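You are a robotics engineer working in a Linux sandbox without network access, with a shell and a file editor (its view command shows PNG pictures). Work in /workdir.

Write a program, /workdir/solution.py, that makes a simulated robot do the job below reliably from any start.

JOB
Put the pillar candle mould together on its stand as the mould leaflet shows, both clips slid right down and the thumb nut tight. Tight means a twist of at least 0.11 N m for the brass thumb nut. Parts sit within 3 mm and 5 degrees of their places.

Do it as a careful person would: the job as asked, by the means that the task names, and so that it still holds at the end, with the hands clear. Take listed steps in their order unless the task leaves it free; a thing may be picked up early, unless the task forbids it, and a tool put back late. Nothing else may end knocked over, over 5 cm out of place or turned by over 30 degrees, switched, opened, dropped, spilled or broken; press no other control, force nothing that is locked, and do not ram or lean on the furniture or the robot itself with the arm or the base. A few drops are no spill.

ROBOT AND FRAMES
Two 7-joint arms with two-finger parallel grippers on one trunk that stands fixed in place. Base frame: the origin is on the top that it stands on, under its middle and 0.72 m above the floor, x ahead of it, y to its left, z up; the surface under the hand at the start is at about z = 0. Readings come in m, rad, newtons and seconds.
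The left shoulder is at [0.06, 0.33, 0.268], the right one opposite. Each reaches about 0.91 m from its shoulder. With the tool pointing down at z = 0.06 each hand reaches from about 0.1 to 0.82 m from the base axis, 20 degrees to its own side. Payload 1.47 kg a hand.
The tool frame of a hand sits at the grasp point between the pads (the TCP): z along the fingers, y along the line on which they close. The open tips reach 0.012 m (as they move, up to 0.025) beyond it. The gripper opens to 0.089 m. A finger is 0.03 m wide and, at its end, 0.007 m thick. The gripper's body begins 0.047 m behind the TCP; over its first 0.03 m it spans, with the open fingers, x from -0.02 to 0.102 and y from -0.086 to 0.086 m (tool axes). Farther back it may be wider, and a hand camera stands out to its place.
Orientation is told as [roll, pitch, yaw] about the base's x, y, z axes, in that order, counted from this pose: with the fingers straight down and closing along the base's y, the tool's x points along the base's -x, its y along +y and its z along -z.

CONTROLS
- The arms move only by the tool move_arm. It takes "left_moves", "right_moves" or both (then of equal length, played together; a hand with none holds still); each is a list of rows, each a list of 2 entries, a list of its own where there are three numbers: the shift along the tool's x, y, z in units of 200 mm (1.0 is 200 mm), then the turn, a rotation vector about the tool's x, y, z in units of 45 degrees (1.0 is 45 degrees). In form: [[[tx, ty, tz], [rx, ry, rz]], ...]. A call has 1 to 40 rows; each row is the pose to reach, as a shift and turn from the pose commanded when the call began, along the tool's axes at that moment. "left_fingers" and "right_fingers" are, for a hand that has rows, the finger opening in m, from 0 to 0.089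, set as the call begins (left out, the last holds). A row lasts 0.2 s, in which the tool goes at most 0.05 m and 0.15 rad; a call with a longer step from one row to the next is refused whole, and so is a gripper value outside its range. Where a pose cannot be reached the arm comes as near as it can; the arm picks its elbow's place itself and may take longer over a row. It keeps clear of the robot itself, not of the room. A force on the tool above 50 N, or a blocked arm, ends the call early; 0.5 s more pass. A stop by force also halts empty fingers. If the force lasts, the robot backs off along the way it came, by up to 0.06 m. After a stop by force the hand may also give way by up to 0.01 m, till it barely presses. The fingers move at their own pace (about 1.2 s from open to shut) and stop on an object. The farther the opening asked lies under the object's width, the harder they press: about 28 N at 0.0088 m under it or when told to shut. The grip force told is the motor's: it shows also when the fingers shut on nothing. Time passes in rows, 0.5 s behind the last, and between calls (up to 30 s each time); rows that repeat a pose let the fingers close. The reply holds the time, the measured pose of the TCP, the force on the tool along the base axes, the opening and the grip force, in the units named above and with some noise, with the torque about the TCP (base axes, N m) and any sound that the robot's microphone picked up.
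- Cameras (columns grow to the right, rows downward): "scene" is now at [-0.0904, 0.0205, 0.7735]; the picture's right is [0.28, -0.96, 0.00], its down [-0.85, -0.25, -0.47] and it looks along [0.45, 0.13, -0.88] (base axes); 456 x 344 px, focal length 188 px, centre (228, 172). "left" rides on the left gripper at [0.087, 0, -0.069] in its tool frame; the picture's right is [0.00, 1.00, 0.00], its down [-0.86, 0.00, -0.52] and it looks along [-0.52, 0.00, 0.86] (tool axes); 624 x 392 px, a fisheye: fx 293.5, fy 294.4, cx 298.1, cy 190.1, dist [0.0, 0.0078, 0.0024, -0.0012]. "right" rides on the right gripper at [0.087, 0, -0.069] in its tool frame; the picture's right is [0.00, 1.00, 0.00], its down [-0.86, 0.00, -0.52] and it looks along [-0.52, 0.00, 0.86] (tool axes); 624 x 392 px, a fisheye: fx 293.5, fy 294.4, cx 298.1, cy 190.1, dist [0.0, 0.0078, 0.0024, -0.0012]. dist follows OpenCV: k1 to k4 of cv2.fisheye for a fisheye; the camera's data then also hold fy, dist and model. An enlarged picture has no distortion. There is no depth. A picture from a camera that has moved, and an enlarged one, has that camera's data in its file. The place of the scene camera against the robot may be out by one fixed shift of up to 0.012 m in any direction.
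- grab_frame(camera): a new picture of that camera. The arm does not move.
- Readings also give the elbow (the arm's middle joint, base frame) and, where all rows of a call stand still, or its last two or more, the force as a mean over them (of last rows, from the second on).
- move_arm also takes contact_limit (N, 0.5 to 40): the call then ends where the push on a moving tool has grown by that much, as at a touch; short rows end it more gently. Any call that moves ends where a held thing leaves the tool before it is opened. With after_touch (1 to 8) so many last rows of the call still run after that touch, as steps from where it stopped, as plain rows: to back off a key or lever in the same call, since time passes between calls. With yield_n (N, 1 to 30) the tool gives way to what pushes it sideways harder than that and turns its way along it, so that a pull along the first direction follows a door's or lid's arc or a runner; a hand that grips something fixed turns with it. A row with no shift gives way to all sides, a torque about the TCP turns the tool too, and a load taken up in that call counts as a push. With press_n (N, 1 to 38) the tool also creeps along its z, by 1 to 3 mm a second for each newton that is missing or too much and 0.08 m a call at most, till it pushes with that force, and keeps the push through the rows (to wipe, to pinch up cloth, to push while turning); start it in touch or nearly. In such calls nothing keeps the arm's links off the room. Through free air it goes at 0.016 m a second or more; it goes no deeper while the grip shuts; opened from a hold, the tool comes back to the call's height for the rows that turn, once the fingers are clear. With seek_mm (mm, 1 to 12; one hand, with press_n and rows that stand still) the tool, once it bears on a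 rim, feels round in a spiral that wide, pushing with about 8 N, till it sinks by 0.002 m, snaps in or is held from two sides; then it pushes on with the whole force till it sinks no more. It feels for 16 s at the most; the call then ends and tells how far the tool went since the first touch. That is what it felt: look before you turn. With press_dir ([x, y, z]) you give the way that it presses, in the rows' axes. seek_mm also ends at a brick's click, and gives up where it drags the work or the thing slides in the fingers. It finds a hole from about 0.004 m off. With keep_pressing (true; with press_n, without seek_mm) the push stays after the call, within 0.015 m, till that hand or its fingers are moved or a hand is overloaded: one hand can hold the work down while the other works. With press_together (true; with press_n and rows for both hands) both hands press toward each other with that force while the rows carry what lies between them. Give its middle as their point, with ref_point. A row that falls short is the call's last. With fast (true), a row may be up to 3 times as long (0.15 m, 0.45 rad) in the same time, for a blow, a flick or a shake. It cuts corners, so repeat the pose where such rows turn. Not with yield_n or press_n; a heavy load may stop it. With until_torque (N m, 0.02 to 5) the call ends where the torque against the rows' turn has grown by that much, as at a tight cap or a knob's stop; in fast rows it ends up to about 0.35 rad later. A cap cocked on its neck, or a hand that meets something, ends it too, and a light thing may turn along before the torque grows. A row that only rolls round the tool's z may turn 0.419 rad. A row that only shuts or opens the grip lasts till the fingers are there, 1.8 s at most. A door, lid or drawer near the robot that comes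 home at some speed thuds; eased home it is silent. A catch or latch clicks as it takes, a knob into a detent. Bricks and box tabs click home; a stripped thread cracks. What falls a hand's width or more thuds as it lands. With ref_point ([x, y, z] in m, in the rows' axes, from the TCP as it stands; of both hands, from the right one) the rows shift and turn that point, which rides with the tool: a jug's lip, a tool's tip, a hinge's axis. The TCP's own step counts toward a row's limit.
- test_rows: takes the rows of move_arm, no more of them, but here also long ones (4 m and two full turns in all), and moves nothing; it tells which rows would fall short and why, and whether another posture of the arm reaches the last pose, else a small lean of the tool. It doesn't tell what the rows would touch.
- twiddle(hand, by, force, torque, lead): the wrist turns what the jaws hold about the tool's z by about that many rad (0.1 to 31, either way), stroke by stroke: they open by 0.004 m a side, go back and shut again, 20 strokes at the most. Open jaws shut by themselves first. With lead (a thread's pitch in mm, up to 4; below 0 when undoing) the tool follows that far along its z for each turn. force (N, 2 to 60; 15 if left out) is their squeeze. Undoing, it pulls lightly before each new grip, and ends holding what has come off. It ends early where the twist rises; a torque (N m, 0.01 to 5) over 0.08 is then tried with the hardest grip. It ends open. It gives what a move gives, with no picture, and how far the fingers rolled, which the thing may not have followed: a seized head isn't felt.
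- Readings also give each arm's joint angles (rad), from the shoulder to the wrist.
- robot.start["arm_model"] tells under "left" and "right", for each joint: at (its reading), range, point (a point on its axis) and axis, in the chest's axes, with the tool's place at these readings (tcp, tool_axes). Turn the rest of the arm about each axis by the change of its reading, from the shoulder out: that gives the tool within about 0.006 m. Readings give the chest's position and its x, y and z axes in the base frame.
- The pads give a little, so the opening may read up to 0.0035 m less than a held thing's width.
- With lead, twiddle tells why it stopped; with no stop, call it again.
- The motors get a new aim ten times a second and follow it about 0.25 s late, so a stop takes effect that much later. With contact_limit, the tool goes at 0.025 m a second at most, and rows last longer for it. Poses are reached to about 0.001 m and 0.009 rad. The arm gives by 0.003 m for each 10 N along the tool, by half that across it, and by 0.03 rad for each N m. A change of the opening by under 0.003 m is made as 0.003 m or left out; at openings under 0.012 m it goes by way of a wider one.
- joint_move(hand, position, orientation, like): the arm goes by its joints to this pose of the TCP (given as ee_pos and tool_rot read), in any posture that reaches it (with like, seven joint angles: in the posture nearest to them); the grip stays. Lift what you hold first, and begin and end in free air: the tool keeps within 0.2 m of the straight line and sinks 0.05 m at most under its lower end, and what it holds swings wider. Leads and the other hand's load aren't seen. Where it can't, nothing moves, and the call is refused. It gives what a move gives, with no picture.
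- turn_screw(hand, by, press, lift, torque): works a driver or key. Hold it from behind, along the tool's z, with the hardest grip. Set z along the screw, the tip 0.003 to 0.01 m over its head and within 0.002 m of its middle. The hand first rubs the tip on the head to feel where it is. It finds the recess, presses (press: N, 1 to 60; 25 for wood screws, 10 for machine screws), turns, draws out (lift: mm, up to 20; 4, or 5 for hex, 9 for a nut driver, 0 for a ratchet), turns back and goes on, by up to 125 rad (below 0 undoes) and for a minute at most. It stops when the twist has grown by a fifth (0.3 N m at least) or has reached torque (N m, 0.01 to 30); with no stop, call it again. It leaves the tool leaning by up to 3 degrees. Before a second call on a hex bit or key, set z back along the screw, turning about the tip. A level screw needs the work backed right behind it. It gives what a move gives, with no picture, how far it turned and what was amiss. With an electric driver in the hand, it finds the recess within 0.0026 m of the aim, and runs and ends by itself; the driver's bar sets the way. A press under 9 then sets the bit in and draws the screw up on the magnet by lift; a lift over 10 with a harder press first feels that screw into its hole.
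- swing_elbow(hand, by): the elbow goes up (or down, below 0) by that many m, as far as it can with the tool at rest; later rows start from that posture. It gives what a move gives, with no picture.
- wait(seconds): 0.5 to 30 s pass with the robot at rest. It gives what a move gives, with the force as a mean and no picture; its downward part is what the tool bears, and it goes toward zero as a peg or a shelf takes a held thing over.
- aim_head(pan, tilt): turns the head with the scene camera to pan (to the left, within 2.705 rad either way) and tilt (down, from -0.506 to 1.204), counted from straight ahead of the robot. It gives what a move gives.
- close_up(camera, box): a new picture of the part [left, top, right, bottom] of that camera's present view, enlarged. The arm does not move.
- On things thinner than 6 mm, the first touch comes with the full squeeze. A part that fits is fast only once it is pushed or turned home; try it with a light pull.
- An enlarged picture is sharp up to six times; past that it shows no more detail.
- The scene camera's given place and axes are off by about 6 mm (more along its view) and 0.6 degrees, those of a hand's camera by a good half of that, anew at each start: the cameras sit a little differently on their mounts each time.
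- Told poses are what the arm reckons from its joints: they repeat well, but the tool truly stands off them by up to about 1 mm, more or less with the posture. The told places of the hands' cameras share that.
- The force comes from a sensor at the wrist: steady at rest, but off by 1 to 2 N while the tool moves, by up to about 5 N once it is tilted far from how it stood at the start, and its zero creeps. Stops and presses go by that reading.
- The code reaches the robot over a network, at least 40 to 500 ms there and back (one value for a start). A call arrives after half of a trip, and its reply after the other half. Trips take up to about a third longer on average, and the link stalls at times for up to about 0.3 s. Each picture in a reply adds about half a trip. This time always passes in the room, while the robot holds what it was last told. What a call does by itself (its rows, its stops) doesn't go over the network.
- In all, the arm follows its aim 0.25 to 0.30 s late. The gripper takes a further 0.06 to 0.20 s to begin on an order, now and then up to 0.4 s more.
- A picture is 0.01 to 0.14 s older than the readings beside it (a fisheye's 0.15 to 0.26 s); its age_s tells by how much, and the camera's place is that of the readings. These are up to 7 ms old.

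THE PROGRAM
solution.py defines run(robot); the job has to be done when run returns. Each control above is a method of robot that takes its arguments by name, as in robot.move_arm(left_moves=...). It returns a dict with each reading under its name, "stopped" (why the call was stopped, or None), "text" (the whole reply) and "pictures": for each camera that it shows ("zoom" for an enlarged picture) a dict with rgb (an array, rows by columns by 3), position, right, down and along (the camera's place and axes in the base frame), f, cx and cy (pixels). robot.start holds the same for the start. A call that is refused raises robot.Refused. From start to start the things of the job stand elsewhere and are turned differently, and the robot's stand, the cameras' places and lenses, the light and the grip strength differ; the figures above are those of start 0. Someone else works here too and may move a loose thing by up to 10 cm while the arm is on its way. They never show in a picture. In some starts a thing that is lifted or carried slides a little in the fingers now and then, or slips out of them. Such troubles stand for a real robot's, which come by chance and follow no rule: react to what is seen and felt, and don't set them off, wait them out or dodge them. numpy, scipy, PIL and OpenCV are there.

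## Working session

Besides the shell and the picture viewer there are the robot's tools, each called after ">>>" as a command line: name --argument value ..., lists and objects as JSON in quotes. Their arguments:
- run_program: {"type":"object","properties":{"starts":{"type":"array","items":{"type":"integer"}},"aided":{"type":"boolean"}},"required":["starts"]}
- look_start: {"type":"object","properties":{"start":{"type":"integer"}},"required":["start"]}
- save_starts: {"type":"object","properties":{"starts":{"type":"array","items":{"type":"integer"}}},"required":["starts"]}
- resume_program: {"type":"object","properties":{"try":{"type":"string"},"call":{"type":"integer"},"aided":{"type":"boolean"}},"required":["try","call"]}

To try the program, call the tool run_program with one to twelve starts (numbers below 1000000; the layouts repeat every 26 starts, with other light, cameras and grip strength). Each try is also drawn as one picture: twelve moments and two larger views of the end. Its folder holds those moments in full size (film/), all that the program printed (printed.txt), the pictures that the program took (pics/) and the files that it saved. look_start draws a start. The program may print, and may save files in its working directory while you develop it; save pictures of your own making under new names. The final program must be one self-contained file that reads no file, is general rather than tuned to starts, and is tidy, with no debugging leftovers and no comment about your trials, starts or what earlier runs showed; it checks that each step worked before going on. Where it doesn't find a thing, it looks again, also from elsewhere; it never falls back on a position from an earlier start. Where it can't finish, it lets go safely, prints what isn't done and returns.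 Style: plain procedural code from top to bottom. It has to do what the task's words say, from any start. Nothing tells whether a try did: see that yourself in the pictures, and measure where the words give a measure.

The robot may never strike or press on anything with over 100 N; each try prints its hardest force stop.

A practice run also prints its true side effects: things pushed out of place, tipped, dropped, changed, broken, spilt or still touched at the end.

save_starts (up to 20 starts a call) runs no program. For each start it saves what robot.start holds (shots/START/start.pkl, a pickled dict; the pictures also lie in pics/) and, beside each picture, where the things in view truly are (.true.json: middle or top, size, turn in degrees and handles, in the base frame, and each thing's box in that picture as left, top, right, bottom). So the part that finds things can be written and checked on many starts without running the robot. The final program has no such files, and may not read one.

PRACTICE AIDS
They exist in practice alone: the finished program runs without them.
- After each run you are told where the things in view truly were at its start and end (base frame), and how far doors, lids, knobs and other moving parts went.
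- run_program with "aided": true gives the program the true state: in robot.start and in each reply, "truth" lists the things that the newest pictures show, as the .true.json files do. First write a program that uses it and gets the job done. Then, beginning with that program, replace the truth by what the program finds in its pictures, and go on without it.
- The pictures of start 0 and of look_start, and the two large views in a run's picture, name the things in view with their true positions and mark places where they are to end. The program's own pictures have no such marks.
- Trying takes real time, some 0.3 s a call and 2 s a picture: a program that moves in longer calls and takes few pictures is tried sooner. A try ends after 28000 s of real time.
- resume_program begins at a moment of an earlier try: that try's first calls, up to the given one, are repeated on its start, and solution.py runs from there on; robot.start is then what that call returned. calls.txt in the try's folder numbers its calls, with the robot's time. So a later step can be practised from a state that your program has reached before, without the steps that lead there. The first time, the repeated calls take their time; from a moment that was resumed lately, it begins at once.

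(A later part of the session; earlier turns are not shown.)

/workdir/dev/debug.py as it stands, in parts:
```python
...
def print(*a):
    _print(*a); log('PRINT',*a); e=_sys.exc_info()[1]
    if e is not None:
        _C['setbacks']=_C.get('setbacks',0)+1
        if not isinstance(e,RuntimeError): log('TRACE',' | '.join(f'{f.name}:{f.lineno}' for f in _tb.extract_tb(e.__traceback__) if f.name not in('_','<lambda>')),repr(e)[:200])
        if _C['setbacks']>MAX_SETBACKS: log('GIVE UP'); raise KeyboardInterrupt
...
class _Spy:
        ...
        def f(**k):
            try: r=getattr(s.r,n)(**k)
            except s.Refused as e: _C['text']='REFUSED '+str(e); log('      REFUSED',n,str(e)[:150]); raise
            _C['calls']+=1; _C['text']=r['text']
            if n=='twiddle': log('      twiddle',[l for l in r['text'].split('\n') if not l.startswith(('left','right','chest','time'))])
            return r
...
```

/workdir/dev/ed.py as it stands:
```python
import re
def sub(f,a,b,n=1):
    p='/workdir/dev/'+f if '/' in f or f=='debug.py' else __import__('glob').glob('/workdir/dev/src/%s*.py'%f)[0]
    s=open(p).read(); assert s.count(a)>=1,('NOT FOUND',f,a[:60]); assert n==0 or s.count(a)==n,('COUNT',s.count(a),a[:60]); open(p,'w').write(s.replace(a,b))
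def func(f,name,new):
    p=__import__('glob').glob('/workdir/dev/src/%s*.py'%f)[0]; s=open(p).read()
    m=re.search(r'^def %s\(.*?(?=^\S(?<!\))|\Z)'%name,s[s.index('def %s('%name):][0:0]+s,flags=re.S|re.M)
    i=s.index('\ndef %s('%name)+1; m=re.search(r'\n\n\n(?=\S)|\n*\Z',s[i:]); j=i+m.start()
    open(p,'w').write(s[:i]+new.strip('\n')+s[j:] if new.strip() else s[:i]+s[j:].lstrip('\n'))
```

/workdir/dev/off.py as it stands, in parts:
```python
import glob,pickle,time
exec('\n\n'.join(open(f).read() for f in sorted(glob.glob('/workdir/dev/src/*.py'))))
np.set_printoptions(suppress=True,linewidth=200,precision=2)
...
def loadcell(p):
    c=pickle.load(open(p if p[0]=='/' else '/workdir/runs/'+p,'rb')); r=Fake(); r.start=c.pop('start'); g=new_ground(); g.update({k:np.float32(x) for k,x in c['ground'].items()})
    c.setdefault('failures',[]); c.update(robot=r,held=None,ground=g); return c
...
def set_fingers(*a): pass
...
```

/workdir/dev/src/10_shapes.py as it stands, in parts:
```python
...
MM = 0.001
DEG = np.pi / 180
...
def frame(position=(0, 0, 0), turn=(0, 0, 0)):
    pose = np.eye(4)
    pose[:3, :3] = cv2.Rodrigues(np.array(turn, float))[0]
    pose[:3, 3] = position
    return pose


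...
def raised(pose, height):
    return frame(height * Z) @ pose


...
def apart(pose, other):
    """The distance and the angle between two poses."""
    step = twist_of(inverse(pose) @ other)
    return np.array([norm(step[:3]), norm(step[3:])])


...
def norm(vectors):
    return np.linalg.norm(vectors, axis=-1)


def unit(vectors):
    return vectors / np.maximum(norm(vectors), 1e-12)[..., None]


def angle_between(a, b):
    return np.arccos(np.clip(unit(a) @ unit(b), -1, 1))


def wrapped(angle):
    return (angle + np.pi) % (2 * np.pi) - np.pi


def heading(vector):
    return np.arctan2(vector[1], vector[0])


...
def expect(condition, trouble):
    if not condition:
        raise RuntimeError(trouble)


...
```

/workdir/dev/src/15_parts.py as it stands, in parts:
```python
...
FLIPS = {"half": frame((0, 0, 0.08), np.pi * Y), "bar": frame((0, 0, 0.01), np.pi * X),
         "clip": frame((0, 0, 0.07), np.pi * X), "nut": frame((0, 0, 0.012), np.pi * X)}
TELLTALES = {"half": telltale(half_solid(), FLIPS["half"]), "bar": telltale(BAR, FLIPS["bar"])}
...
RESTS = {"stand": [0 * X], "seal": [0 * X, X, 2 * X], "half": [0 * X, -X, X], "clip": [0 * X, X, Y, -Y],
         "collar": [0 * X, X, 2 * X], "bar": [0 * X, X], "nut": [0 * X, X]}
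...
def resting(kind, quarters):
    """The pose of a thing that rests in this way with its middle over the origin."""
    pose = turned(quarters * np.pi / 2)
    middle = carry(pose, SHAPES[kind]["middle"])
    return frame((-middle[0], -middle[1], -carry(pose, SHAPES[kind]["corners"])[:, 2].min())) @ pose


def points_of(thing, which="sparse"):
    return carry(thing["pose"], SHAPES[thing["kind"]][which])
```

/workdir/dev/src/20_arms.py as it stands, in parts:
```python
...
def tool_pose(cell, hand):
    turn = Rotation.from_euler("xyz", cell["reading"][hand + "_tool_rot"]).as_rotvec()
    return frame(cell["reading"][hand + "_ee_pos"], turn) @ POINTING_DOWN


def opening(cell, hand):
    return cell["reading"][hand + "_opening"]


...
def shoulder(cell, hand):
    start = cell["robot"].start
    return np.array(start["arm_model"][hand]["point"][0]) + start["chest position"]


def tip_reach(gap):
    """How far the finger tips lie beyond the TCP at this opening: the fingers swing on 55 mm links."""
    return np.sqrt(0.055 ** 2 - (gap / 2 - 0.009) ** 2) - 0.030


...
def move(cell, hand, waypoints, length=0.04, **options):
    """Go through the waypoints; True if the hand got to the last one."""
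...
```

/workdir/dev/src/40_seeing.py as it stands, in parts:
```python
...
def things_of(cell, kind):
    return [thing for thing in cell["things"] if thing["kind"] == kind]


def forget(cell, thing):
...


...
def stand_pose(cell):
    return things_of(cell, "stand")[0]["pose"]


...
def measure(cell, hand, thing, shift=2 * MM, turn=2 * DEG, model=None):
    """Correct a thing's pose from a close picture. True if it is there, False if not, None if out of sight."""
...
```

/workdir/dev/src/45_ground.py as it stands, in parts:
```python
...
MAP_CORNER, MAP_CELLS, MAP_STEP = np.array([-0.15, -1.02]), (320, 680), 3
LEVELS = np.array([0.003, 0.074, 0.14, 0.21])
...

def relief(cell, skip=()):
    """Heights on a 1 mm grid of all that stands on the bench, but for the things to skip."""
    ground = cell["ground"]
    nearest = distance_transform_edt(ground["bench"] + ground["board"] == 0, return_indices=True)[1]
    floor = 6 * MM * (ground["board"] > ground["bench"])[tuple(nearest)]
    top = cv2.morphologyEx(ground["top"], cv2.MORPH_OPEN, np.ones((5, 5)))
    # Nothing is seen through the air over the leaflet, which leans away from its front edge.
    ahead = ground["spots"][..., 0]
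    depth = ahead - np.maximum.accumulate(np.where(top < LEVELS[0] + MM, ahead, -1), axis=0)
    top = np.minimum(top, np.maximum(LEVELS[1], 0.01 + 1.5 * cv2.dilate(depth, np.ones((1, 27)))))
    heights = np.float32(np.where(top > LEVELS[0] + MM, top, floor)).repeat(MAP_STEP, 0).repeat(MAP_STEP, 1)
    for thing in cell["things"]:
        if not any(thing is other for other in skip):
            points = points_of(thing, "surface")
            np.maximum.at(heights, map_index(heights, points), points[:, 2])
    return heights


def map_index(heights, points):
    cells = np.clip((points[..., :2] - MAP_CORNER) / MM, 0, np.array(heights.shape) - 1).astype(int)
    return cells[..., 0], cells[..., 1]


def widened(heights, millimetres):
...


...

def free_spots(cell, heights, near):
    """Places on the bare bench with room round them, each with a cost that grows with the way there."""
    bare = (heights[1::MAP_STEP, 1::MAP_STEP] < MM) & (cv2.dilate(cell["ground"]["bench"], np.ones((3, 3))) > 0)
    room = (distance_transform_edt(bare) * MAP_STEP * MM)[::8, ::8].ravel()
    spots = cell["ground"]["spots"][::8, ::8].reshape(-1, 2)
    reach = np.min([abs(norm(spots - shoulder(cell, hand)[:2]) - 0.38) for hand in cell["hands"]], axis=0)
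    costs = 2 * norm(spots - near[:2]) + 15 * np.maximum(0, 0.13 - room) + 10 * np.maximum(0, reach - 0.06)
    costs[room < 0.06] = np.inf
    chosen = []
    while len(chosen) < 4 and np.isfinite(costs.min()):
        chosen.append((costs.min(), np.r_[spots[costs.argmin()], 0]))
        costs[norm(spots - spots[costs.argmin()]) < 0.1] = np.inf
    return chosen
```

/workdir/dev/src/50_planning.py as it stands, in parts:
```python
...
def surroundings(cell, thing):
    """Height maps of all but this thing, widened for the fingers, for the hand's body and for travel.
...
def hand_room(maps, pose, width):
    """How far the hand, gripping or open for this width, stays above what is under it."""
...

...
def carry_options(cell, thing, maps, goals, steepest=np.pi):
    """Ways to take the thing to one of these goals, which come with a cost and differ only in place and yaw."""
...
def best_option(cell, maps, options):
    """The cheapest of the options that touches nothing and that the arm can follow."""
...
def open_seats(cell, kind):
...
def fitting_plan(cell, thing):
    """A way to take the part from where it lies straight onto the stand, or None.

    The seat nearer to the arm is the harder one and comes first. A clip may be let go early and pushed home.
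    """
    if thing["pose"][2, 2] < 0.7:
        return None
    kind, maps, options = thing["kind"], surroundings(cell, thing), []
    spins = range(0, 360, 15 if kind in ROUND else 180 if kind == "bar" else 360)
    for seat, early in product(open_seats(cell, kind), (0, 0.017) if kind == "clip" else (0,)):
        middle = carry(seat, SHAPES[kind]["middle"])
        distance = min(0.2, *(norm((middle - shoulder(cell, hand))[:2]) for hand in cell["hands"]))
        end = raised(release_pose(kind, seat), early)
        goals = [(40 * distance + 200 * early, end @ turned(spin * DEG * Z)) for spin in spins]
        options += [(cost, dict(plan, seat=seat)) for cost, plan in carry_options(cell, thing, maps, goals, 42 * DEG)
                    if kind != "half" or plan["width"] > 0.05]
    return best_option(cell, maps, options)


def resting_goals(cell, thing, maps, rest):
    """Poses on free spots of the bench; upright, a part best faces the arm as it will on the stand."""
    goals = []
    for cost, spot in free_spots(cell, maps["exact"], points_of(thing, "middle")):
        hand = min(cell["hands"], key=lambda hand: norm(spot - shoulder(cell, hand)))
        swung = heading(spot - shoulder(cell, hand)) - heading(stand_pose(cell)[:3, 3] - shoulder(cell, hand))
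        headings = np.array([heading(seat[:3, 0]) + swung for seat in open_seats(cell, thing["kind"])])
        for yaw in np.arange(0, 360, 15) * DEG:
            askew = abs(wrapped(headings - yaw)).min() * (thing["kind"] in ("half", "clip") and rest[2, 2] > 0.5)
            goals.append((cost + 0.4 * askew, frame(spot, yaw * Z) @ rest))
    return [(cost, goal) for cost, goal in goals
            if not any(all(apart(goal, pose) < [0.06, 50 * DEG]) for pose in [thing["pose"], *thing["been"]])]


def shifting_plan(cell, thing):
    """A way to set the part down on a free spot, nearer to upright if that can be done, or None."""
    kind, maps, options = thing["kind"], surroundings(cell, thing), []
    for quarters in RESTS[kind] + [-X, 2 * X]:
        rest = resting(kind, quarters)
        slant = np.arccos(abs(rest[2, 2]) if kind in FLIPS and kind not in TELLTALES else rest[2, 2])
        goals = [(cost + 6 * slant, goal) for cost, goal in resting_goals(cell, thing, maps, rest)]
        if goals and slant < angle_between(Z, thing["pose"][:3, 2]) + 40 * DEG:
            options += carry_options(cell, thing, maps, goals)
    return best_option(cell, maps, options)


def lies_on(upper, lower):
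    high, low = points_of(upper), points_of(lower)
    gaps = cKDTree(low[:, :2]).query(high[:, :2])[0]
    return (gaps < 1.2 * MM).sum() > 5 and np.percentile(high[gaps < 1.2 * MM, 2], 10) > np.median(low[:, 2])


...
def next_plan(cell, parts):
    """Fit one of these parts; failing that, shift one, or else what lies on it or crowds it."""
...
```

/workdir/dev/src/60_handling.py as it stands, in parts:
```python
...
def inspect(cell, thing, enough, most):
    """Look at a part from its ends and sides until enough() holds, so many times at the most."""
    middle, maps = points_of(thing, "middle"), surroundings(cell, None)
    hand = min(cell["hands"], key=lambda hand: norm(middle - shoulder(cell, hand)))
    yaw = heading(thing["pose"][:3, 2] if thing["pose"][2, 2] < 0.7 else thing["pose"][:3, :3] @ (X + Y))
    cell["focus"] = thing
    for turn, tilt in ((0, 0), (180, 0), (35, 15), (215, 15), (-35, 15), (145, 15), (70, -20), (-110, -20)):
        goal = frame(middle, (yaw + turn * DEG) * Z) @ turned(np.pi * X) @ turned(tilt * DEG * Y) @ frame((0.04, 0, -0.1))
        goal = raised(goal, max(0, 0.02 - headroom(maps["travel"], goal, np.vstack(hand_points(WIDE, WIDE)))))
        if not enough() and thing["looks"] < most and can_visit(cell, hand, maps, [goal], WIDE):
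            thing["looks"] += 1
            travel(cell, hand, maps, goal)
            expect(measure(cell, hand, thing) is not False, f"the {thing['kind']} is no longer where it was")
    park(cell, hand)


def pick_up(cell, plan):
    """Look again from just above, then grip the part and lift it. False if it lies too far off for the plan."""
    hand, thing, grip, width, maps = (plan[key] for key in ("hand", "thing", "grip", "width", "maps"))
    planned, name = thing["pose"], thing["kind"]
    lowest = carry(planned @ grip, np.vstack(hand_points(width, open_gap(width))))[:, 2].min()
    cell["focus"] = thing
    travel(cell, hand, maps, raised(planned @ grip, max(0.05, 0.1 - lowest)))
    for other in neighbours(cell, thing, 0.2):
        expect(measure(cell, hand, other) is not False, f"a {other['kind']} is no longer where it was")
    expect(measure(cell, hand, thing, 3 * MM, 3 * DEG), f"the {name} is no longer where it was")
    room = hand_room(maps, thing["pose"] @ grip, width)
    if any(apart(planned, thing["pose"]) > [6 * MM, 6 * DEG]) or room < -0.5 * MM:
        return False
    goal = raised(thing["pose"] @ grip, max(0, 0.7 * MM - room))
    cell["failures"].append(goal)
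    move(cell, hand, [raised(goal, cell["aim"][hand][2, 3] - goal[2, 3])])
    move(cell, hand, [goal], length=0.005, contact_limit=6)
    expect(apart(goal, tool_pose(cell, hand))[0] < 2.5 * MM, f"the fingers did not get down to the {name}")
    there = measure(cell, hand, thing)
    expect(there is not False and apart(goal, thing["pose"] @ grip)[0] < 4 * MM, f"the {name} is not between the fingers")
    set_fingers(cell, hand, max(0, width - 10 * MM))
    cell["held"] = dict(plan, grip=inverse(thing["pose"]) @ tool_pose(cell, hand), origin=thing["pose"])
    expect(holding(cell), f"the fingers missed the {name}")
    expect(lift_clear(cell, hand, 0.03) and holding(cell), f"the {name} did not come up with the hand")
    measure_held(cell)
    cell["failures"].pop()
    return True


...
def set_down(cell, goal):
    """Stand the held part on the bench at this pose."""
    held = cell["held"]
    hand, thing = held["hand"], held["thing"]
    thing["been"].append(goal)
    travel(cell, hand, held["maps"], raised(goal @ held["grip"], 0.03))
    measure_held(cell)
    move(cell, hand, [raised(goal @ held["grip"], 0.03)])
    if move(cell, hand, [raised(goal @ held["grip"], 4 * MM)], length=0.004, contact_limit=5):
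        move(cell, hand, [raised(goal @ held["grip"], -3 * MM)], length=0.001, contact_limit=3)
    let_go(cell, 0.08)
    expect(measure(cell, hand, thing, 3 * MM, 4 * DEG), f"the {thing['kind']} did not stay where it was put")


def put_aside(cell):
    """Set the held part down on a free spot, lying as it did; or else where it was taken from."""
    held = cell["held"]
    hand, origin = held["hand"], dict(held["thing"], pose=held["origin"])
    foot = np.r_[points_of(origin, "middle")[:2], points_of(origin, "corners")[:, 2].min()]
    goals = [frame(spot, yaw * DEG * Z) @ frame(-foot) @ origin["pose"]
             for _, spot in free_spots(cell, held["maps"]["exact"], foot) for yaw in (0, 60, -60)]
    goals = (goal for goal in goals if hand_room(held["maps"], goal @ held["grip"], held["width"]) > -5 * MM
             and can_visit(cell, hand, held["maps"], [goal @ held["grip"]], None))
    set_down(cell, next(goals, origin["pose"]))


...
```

View /workdir/runs/025_start21/film.png

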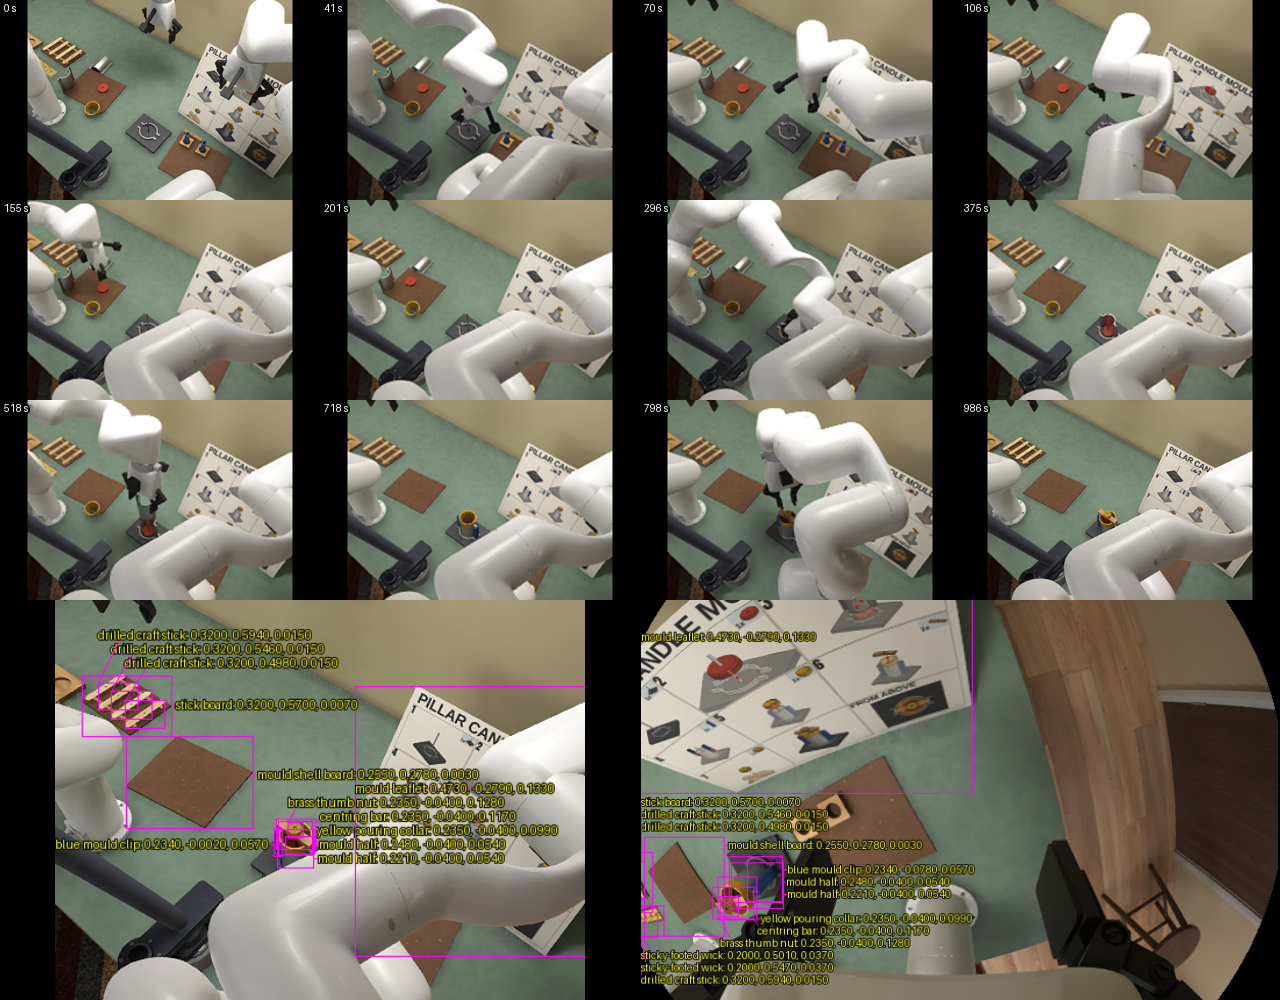

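```bash
cd /workdir/dev && cat > /tmp/e1.py <<'E'
import sys; sys.path.insert(0,'/workdir/dev')
from ed import *
func('45','relief','''
def relief(cell, skip=()):
    """Heights on a 1 mm grid of all that stands on the bench, but for the things to skip."""
    ground = cell["ground"]
    nearest = distance_transform_edt(ground["bench"] + ground["board"] == 0, return_indices=True)[1]
    floor = 6 * MM * (ground["board"] > ground["bench"])[tuple(nearest)]
    top = cv2.morphologyEx(ground["top"], cv2.MORPH_OPEN, np.ones((5, 5)))
    # Small islands in the bench's colours are pictures on the leaflet, which leans away from its front edge.
    labels = cv2.connectedComponents(np.uint8(top < LEVELS[0] + MM))[1]
    clear = (labels > 0) & (np.bincount(labels.ravel())[labels] > 2000)
    ahead = ground["spots"][..., 0]
    depth = cv2.dilate(ahead - np.maximum.accumulate(np.where(clear, ahead, -1), axis=0), np.ones((1, 27)))
    top = np.minimum(cv2.morphologyEx(top, cv2.MORPH_CLOSE, np.ones((15, 15))), 0.01 + 1.5 * depth)
    heights = np.float32(np.where(clear, floor, np.maximum(top, LEVELS[1]))).repeat(MAP_STEP, 0).repeat(MAP_STEP, 1)
    for thing in cell["things"]:
        if not any(thing is other for other in skip):
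            points = points_of(thing, "surface")
            np.maximum.at(heights, map_index(heights, points), points[:, 2])
    return heights
''')
func('50','resting_goals','''
def resting_goals(cell, thing, maps, rest):
    """Poses on free spots of the bench, with costs.

    Upright, a part best faces the arm as it will on the stand; lying, its top best points away from the arm.
    """
    goals, lying = [], abs(rest[2, 2]) < 0.5
    for cost, spot in free_spots(cell, maps["exact"], points_of(thing, "middle"), 0.16 if lying else 0.13):
        hand = nearest_hand(cell, spot)
        bearing = heading(spot - shoulder(cell, hand))
        swung = bearing - heading(stand_pose(cell)[:3, 3] - shoulder(cell, hand))
        best = [heading(seat[:3, 0]) + swung for seat in open_seats(cell, thing["kind"])]
        best = np.array([bearing - heading(rest[:3, 2])] if lying else best)
        weight = 3 if lying else 0.4 * (thing["kind"] in ("half", "clip"))
        goals += [(cost + weight * abs(wrapped(best - yaw)).min(), frame(spot, yaw * Z) @ rest)
                  for yaw in np.arange(0, 360, 15) * DEG]
    return [(cost, goal) for cost, goal in goals
            if not any(all(apart(goal, pose) < [0.06, 50 * DEG]) for pose in [thing["pose"], *thing["been"]])]
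''')
func('50','shifting_plan','''
def shifting_plan(cell, thing):
    """A way to set the part down on a free spot, nearer to upright if that can be done, or None.

    A squat part that is turned over may be left leaning, to tip the rest of the way by itself.
    """
    kind, maps, options = thing["kind"], surroundings(cell, thing), []
    leans = (0,) if kind in ("half", "clip") else (0, -0.25, 0.25)
    for quarters, lean in product(np.unique(RESTS[kind] + [-X, 2 * X], axis=0), leans):
        upright = resting(kind, quarters)[2, 2]
        slant = np.arccos(abs(upright) if kind in FLIPS and kind not in TELLTALES else upright)
        if slant < angle_between(Z, thing["pose"][:3, 2]) + (-40 if lean else 40) * DEG:
            goals = [(cost + 6 * slant + 3 * abs(lean), goal)
                     for cost, goal in resting_goals(cell, thing, maps, resting(kind, quarters + lean * X))]
            options += carry_options(cell, thing, maps, goals) if goals else []
    return best_option(cell, maps, options)
''')
sub('45','def free_spots(cell, heights, near):','def free_spots(cell, heights, near, wanted):')
sub('45','"""Places on the bare bench with room round them, each with a cost that grows with the way there."""','"""Places on the bare bench, each with a cost that grows with the way there and with a lack of room."""')
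sub('45','0.13 - room','wanted - room')
sub('60','free_spots(cell, held["maps"]["exact"], foot)','free_spots(cell, held["maps"]["exact"], foot, 0.13)')
sub('20','''def tip_reach(gap):''','''def nearest_hand(cell, point):
    return min(cell["hands"], key=lambda hand: norm(point - shoulder(cell, hand)))


def tip_reach(gap):''')
sub('60','hand = min(cell["hands"], key=lambda hand: norm(middle - shoulder(cell, hand)))','hand = nearest_hand(cell, middle)')
sub('50','''        distance = min(0.2, *(norm((middle - shoulder(cell, hand))[:2]) for hand in cell["hands"]))''','''        distance = min(0.2, norm((middle - shoulder(cell, nearest_hand(cell, middle)))[:2]))''')
sub('60','''def pick_up(cell, plan):''','''def level_out(thing, maps):
    """A thing on even ground lies flat, so a slight tilt in its measured pose is taken out."""
    pose, middle = thing["pose"], points_of(thing, "middle")
    up = pose[:3, :3] @ np.rint(pose[2, :3])
    if angle_between(up, Z) < 5 * DEG and np.ptp(maps["body"][map_index(maps["body"], points_of(thing))]) < MM:
        thing["pose"] = frame(middle, np.cross(up, Z)) @ frame(-middle) @ pose


def feel_for_ground(cell, hand, width):
    """Touch the ground lightly, then rise so that the tips will just clear it as they close to this width."""
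    move(cell, hand, [raised(cell["aim"][hand], -9 * MM)], length=0.0006, contact_limit=3)
    rise = tip_reach(width) - tip_reach(opening(cell, hand)) + 0.3 * MM
    move(cell, hand, [raised(tool_pose(cell, hand), rise)])


def pick_up(cell, plan):''')
sub('60','''    room = hand_room(maps, thing["pose"] @ grip, width)
''','''    level_out(thing, maps)
    room = hand_room(maps, thing["pose"] @ grip, width)
''')
sub('60','''    set_fingers(cell, hand, max(0, width - 10 * MM))
''','''    if name == "half" and lowest < 0.012:
        feel_for_ground(cell, hand, width)
    set_fingers(cell, hand, max(0, width - 10 * MM))
''')
sub('60','''    expect(measure(cell, hand, thing, 3 * MM, 4 * DEG), f"the {thing['kind']} did not stay where it was put")''','''    if not measure(cell, hand, thing, 3 * MM, 4 * DEG):
        forget(cell, thing)''')
sub('60','"""Stand the held part on the bench at this pose."""','"""Stand the held part on the bench at this pose. If it doesn\'t stay so, it has to be looked for anew."""')
E
python3 /tmp/e1.py
cat > t_rand.py <<'E'
exec(open('/workdir/dev/off.py').read())
import sys,warnings; warnings.simplefilter('ignore')
rng=np.random.default_rng(int(sys.argv[2]))
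for k,q in (('bar',X),('bar',2*X),('half',X),('half',-X),('clip',X),('clip',Y),('clip',-Y),('seal',2*X),('collar',2*X),('collar',X),('nut',X)):
    c=loadcell(sys.argv[1]); t=things_of(c,k)[0]; h=widened(relief(c,[t]),3)
    while True:
        t['pose']=frame((rng.uniform(.12,.42),rng.uniform(-.4,.45)+float(sys.argv[3]),0),rng.uniform(-3.2,3.2)*Z)@resting(k,q); f=h[map_index(h,points_of(t))]
        if np.ptp(f)<MM and f.max()<.007: t['pose']=raised(t['pose'],f.max()); break
    s=f"{k} {q} at {np.round(t['pose'][:2,3],2)}:"; t0=time.time()
    for i in range(6):
        p=next_plan(c,[t])
        if not p: s+=' NONE'; break
        x=p['thing']; s+=f" {'FIT' if 'seat' in p else x['kind'][:2]+str(round(angle_between(Z,p['goal'][:3,2])/DEG))}(w{round(p['width']*1e3)},{','.join(str(round(angle_between(-Z,(e@p['grip'])[:3,2])/DEG)) for e in (x['pose'],p['goal']))})"
        if 'seat' in p: break
        x['been'].append(p['goal']); x['pose']=P=p['goal']; m=points_of(x,'middle'); up=P[:3,:3]@np.rint(P[2,:3]); x['pose']=frame(m,unit(np.cross(up,Z))*angle_between(up,Z))@frame(-m)@P; x['pose']=raised(x['pose'],-points_of(x,'corners')[:,2].min())
    print(s,'%.0fs'%(time.time()-t0),flush=True)
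E
export OMP_NUM_THREADS=1 OPENBLAS_NUM_THREADS=1; (python3 t_rand.py 025_start21/cell64.pkl 1 0 > /tmp/o1 2>&1 & python3 t_rand.py 025_start7/$(ls ../runs/025_start7 | grep cell | sort -V | head -1) 2 -0.35 > /tmp/o2 2>&1; wait); cat /tmp/o1 /tmp/o2
```

```text
bar [1. 0. 0.] at [ 0.37 -0.05]: ba90(w10,5,5) ba23(w76,15,52) FIT(w76,0,0) 9s
bar [2. 0. 0.] at [0.13 0.24]: co0(w59,13,20) ba180(w16,30,30) ba180(w16,5,5) ba112(w76,55,13) ba90(w10,10,10) ba23(w76,10,57) 20s
half [1. 0. 0.] at [0.4  0.25]: ha0(w80,30,60) FIT(w80,5,2) 21s
half [-1. -0. -0.] at [0.37 0.16]: ha0(w80,35,55) FIT(w80,0,3) 15s
clip [1. 0. 0.] at [0.14 0.08]: cl0(w12,40,50) FIT(w19,5,5) 17s
clip [0. 1. 0.] at [0.16 0.12]: cl180(w19,35,55) cl180(w19,0,0) cl180(w19,0,0) cl180(w12,5,5) cl180(w19,0,0) cl180(w19,0,0) 21s
clip [-0. -1. -0.] at [ 0.42 -0.02]: cl180(w19,60,30) cl180(w19,0,0) cl180(w19,0,0) cl180(w12,5,5) cl180(w19,0,0) cl180(w19,0,0) 19s
seal [2. 0. 0.] at [0.19 0.25]: se112(w49,15,55) se23(w49,30,37) FIT(w49,0,0) 11s
collar [2. 0. 0.] at [0.15 0.14]: co112(w59,40,36) co23(w59,30,37) FIT(w59,0,0) 11s
collar [1. 0. 0.] at [0.34 0.17]: co23(w59,40,28) FIT(w59,0,0) 4s
nut [1. 0. 0.] at [0.37 0.13]: nu158(w26,40,27) nu180(w26,0,0) nu180(w26,0,0) nu180(w26,0,0) nu180(w26,0,0) nu180(w26,0,0) 54s
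bar [1. 0. 0.] at [ 0.14 -0.24]: ba23(w76,15,52) FIT(w76,10,10) 4s
bar [2. 0. 0.] at [ 0.32 -0.27]: ba112(w76,10,58) ba23(w76,15,52) FIT(w16,5,5) 4s
half [1. 0. 0.] at [0.27 0.09]: ha0(w80,55,35) FIT(w80,15,18) 10s
half [-1. -0. -0.] at [ 0.35 -0.24]: ha0(w80,45,45) FIT(w80,30,27) 10s
clip [1. 0. 0.] at [ 0.25 -0.27]: cl0(w12,45,45) FIT(w12,20,20) 11s
clip [0. 1. 0.] at [ 0.36 -0.36]: cl180(w19,50,40) cl180(w12,0,0) cl180(w12,0,0) cl180(w19,10,10) cl180(w12,0,0) cl180(w12,0,0) 16s
clip [-0. -1. -0.] at [0.26 0.1 ]: cl90(w19,0,0) cl0(w19,35,55) FIT(w19,15,15) 8s
seal [2. 0. 0.] at [ 0.35 -0.4 ]: se112(w49,15,53) se23(w49,45,23) FIT(w49,0,0) 14s
collar [2. 0. 0.] at [ 0.17 -0.6 ]: co112(w59,20,51) co23(w59,45,23) FIT(w59,15,15) 13s
collar [1. 0. 0.] at [ 0.3  -0.33]: co23(w59,47,24) FIT(w59,15,15) 4s
nut [1. 0. 0.] at [ 0.34 -0.26]: nu158(w26,25,42) nu180(w26,0,0) nu180(w26,0,0) nu180(w26,0,0) nu180(w26,0,0) nu180(w26,0,0) 45s
```

```bash
cd /workdir && ls dev dev/src && wc -l dev/src/* && ls runs | tail -20
```

```text
dev:
a.png
b.png
base0.py
brief.sh
build.py
c.png
collect.py
debug.py
ed.py
evs.py
exp1.py
exp2.py
f_bar.png
f_clip.png
f_collar.png
f_half.png
f_nut.png
f_seal.png
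lay.py
lib.py
near.py
off.py
params.py
rect.py
sc0.png
sc1.png
src
t1.py
t2.py
t3.py
t4.py
t5.py
t_rand.py
t_reach.py
t_reach2.py
t_reach3.py
t_reach4.py
tile.py
x_reach.py
x_seal.py

dev/src:
10_shapes.py
15_parts.py
20_arms.py
30_edges.py
40_seeing.py
45_ground.py
50_planning.py
60_handling.py
70_job.py
  164 dev/src/10_shapes.py
   98 dev/src/15_parts.py
  260 dev/src/20_arms.py
  193 dev/src/30_edges.py
  214 dev/src/40_seeing.py
   92 dev/src/45_ground.py
  266 dev/src/50_planning.py
  269 dev/src/60_handling.py
  112 dev/src/70_job.py
 1668 total
021_start7
022_start1
022_start14
022_start15
022_start17
022_start2
022_start7
023_start0
023_start1
023_start2
024_start0
024_start1
025_start1
025_start15
025_start17
025_start2
025_start21
025_start22
025_start3
025_start7
```

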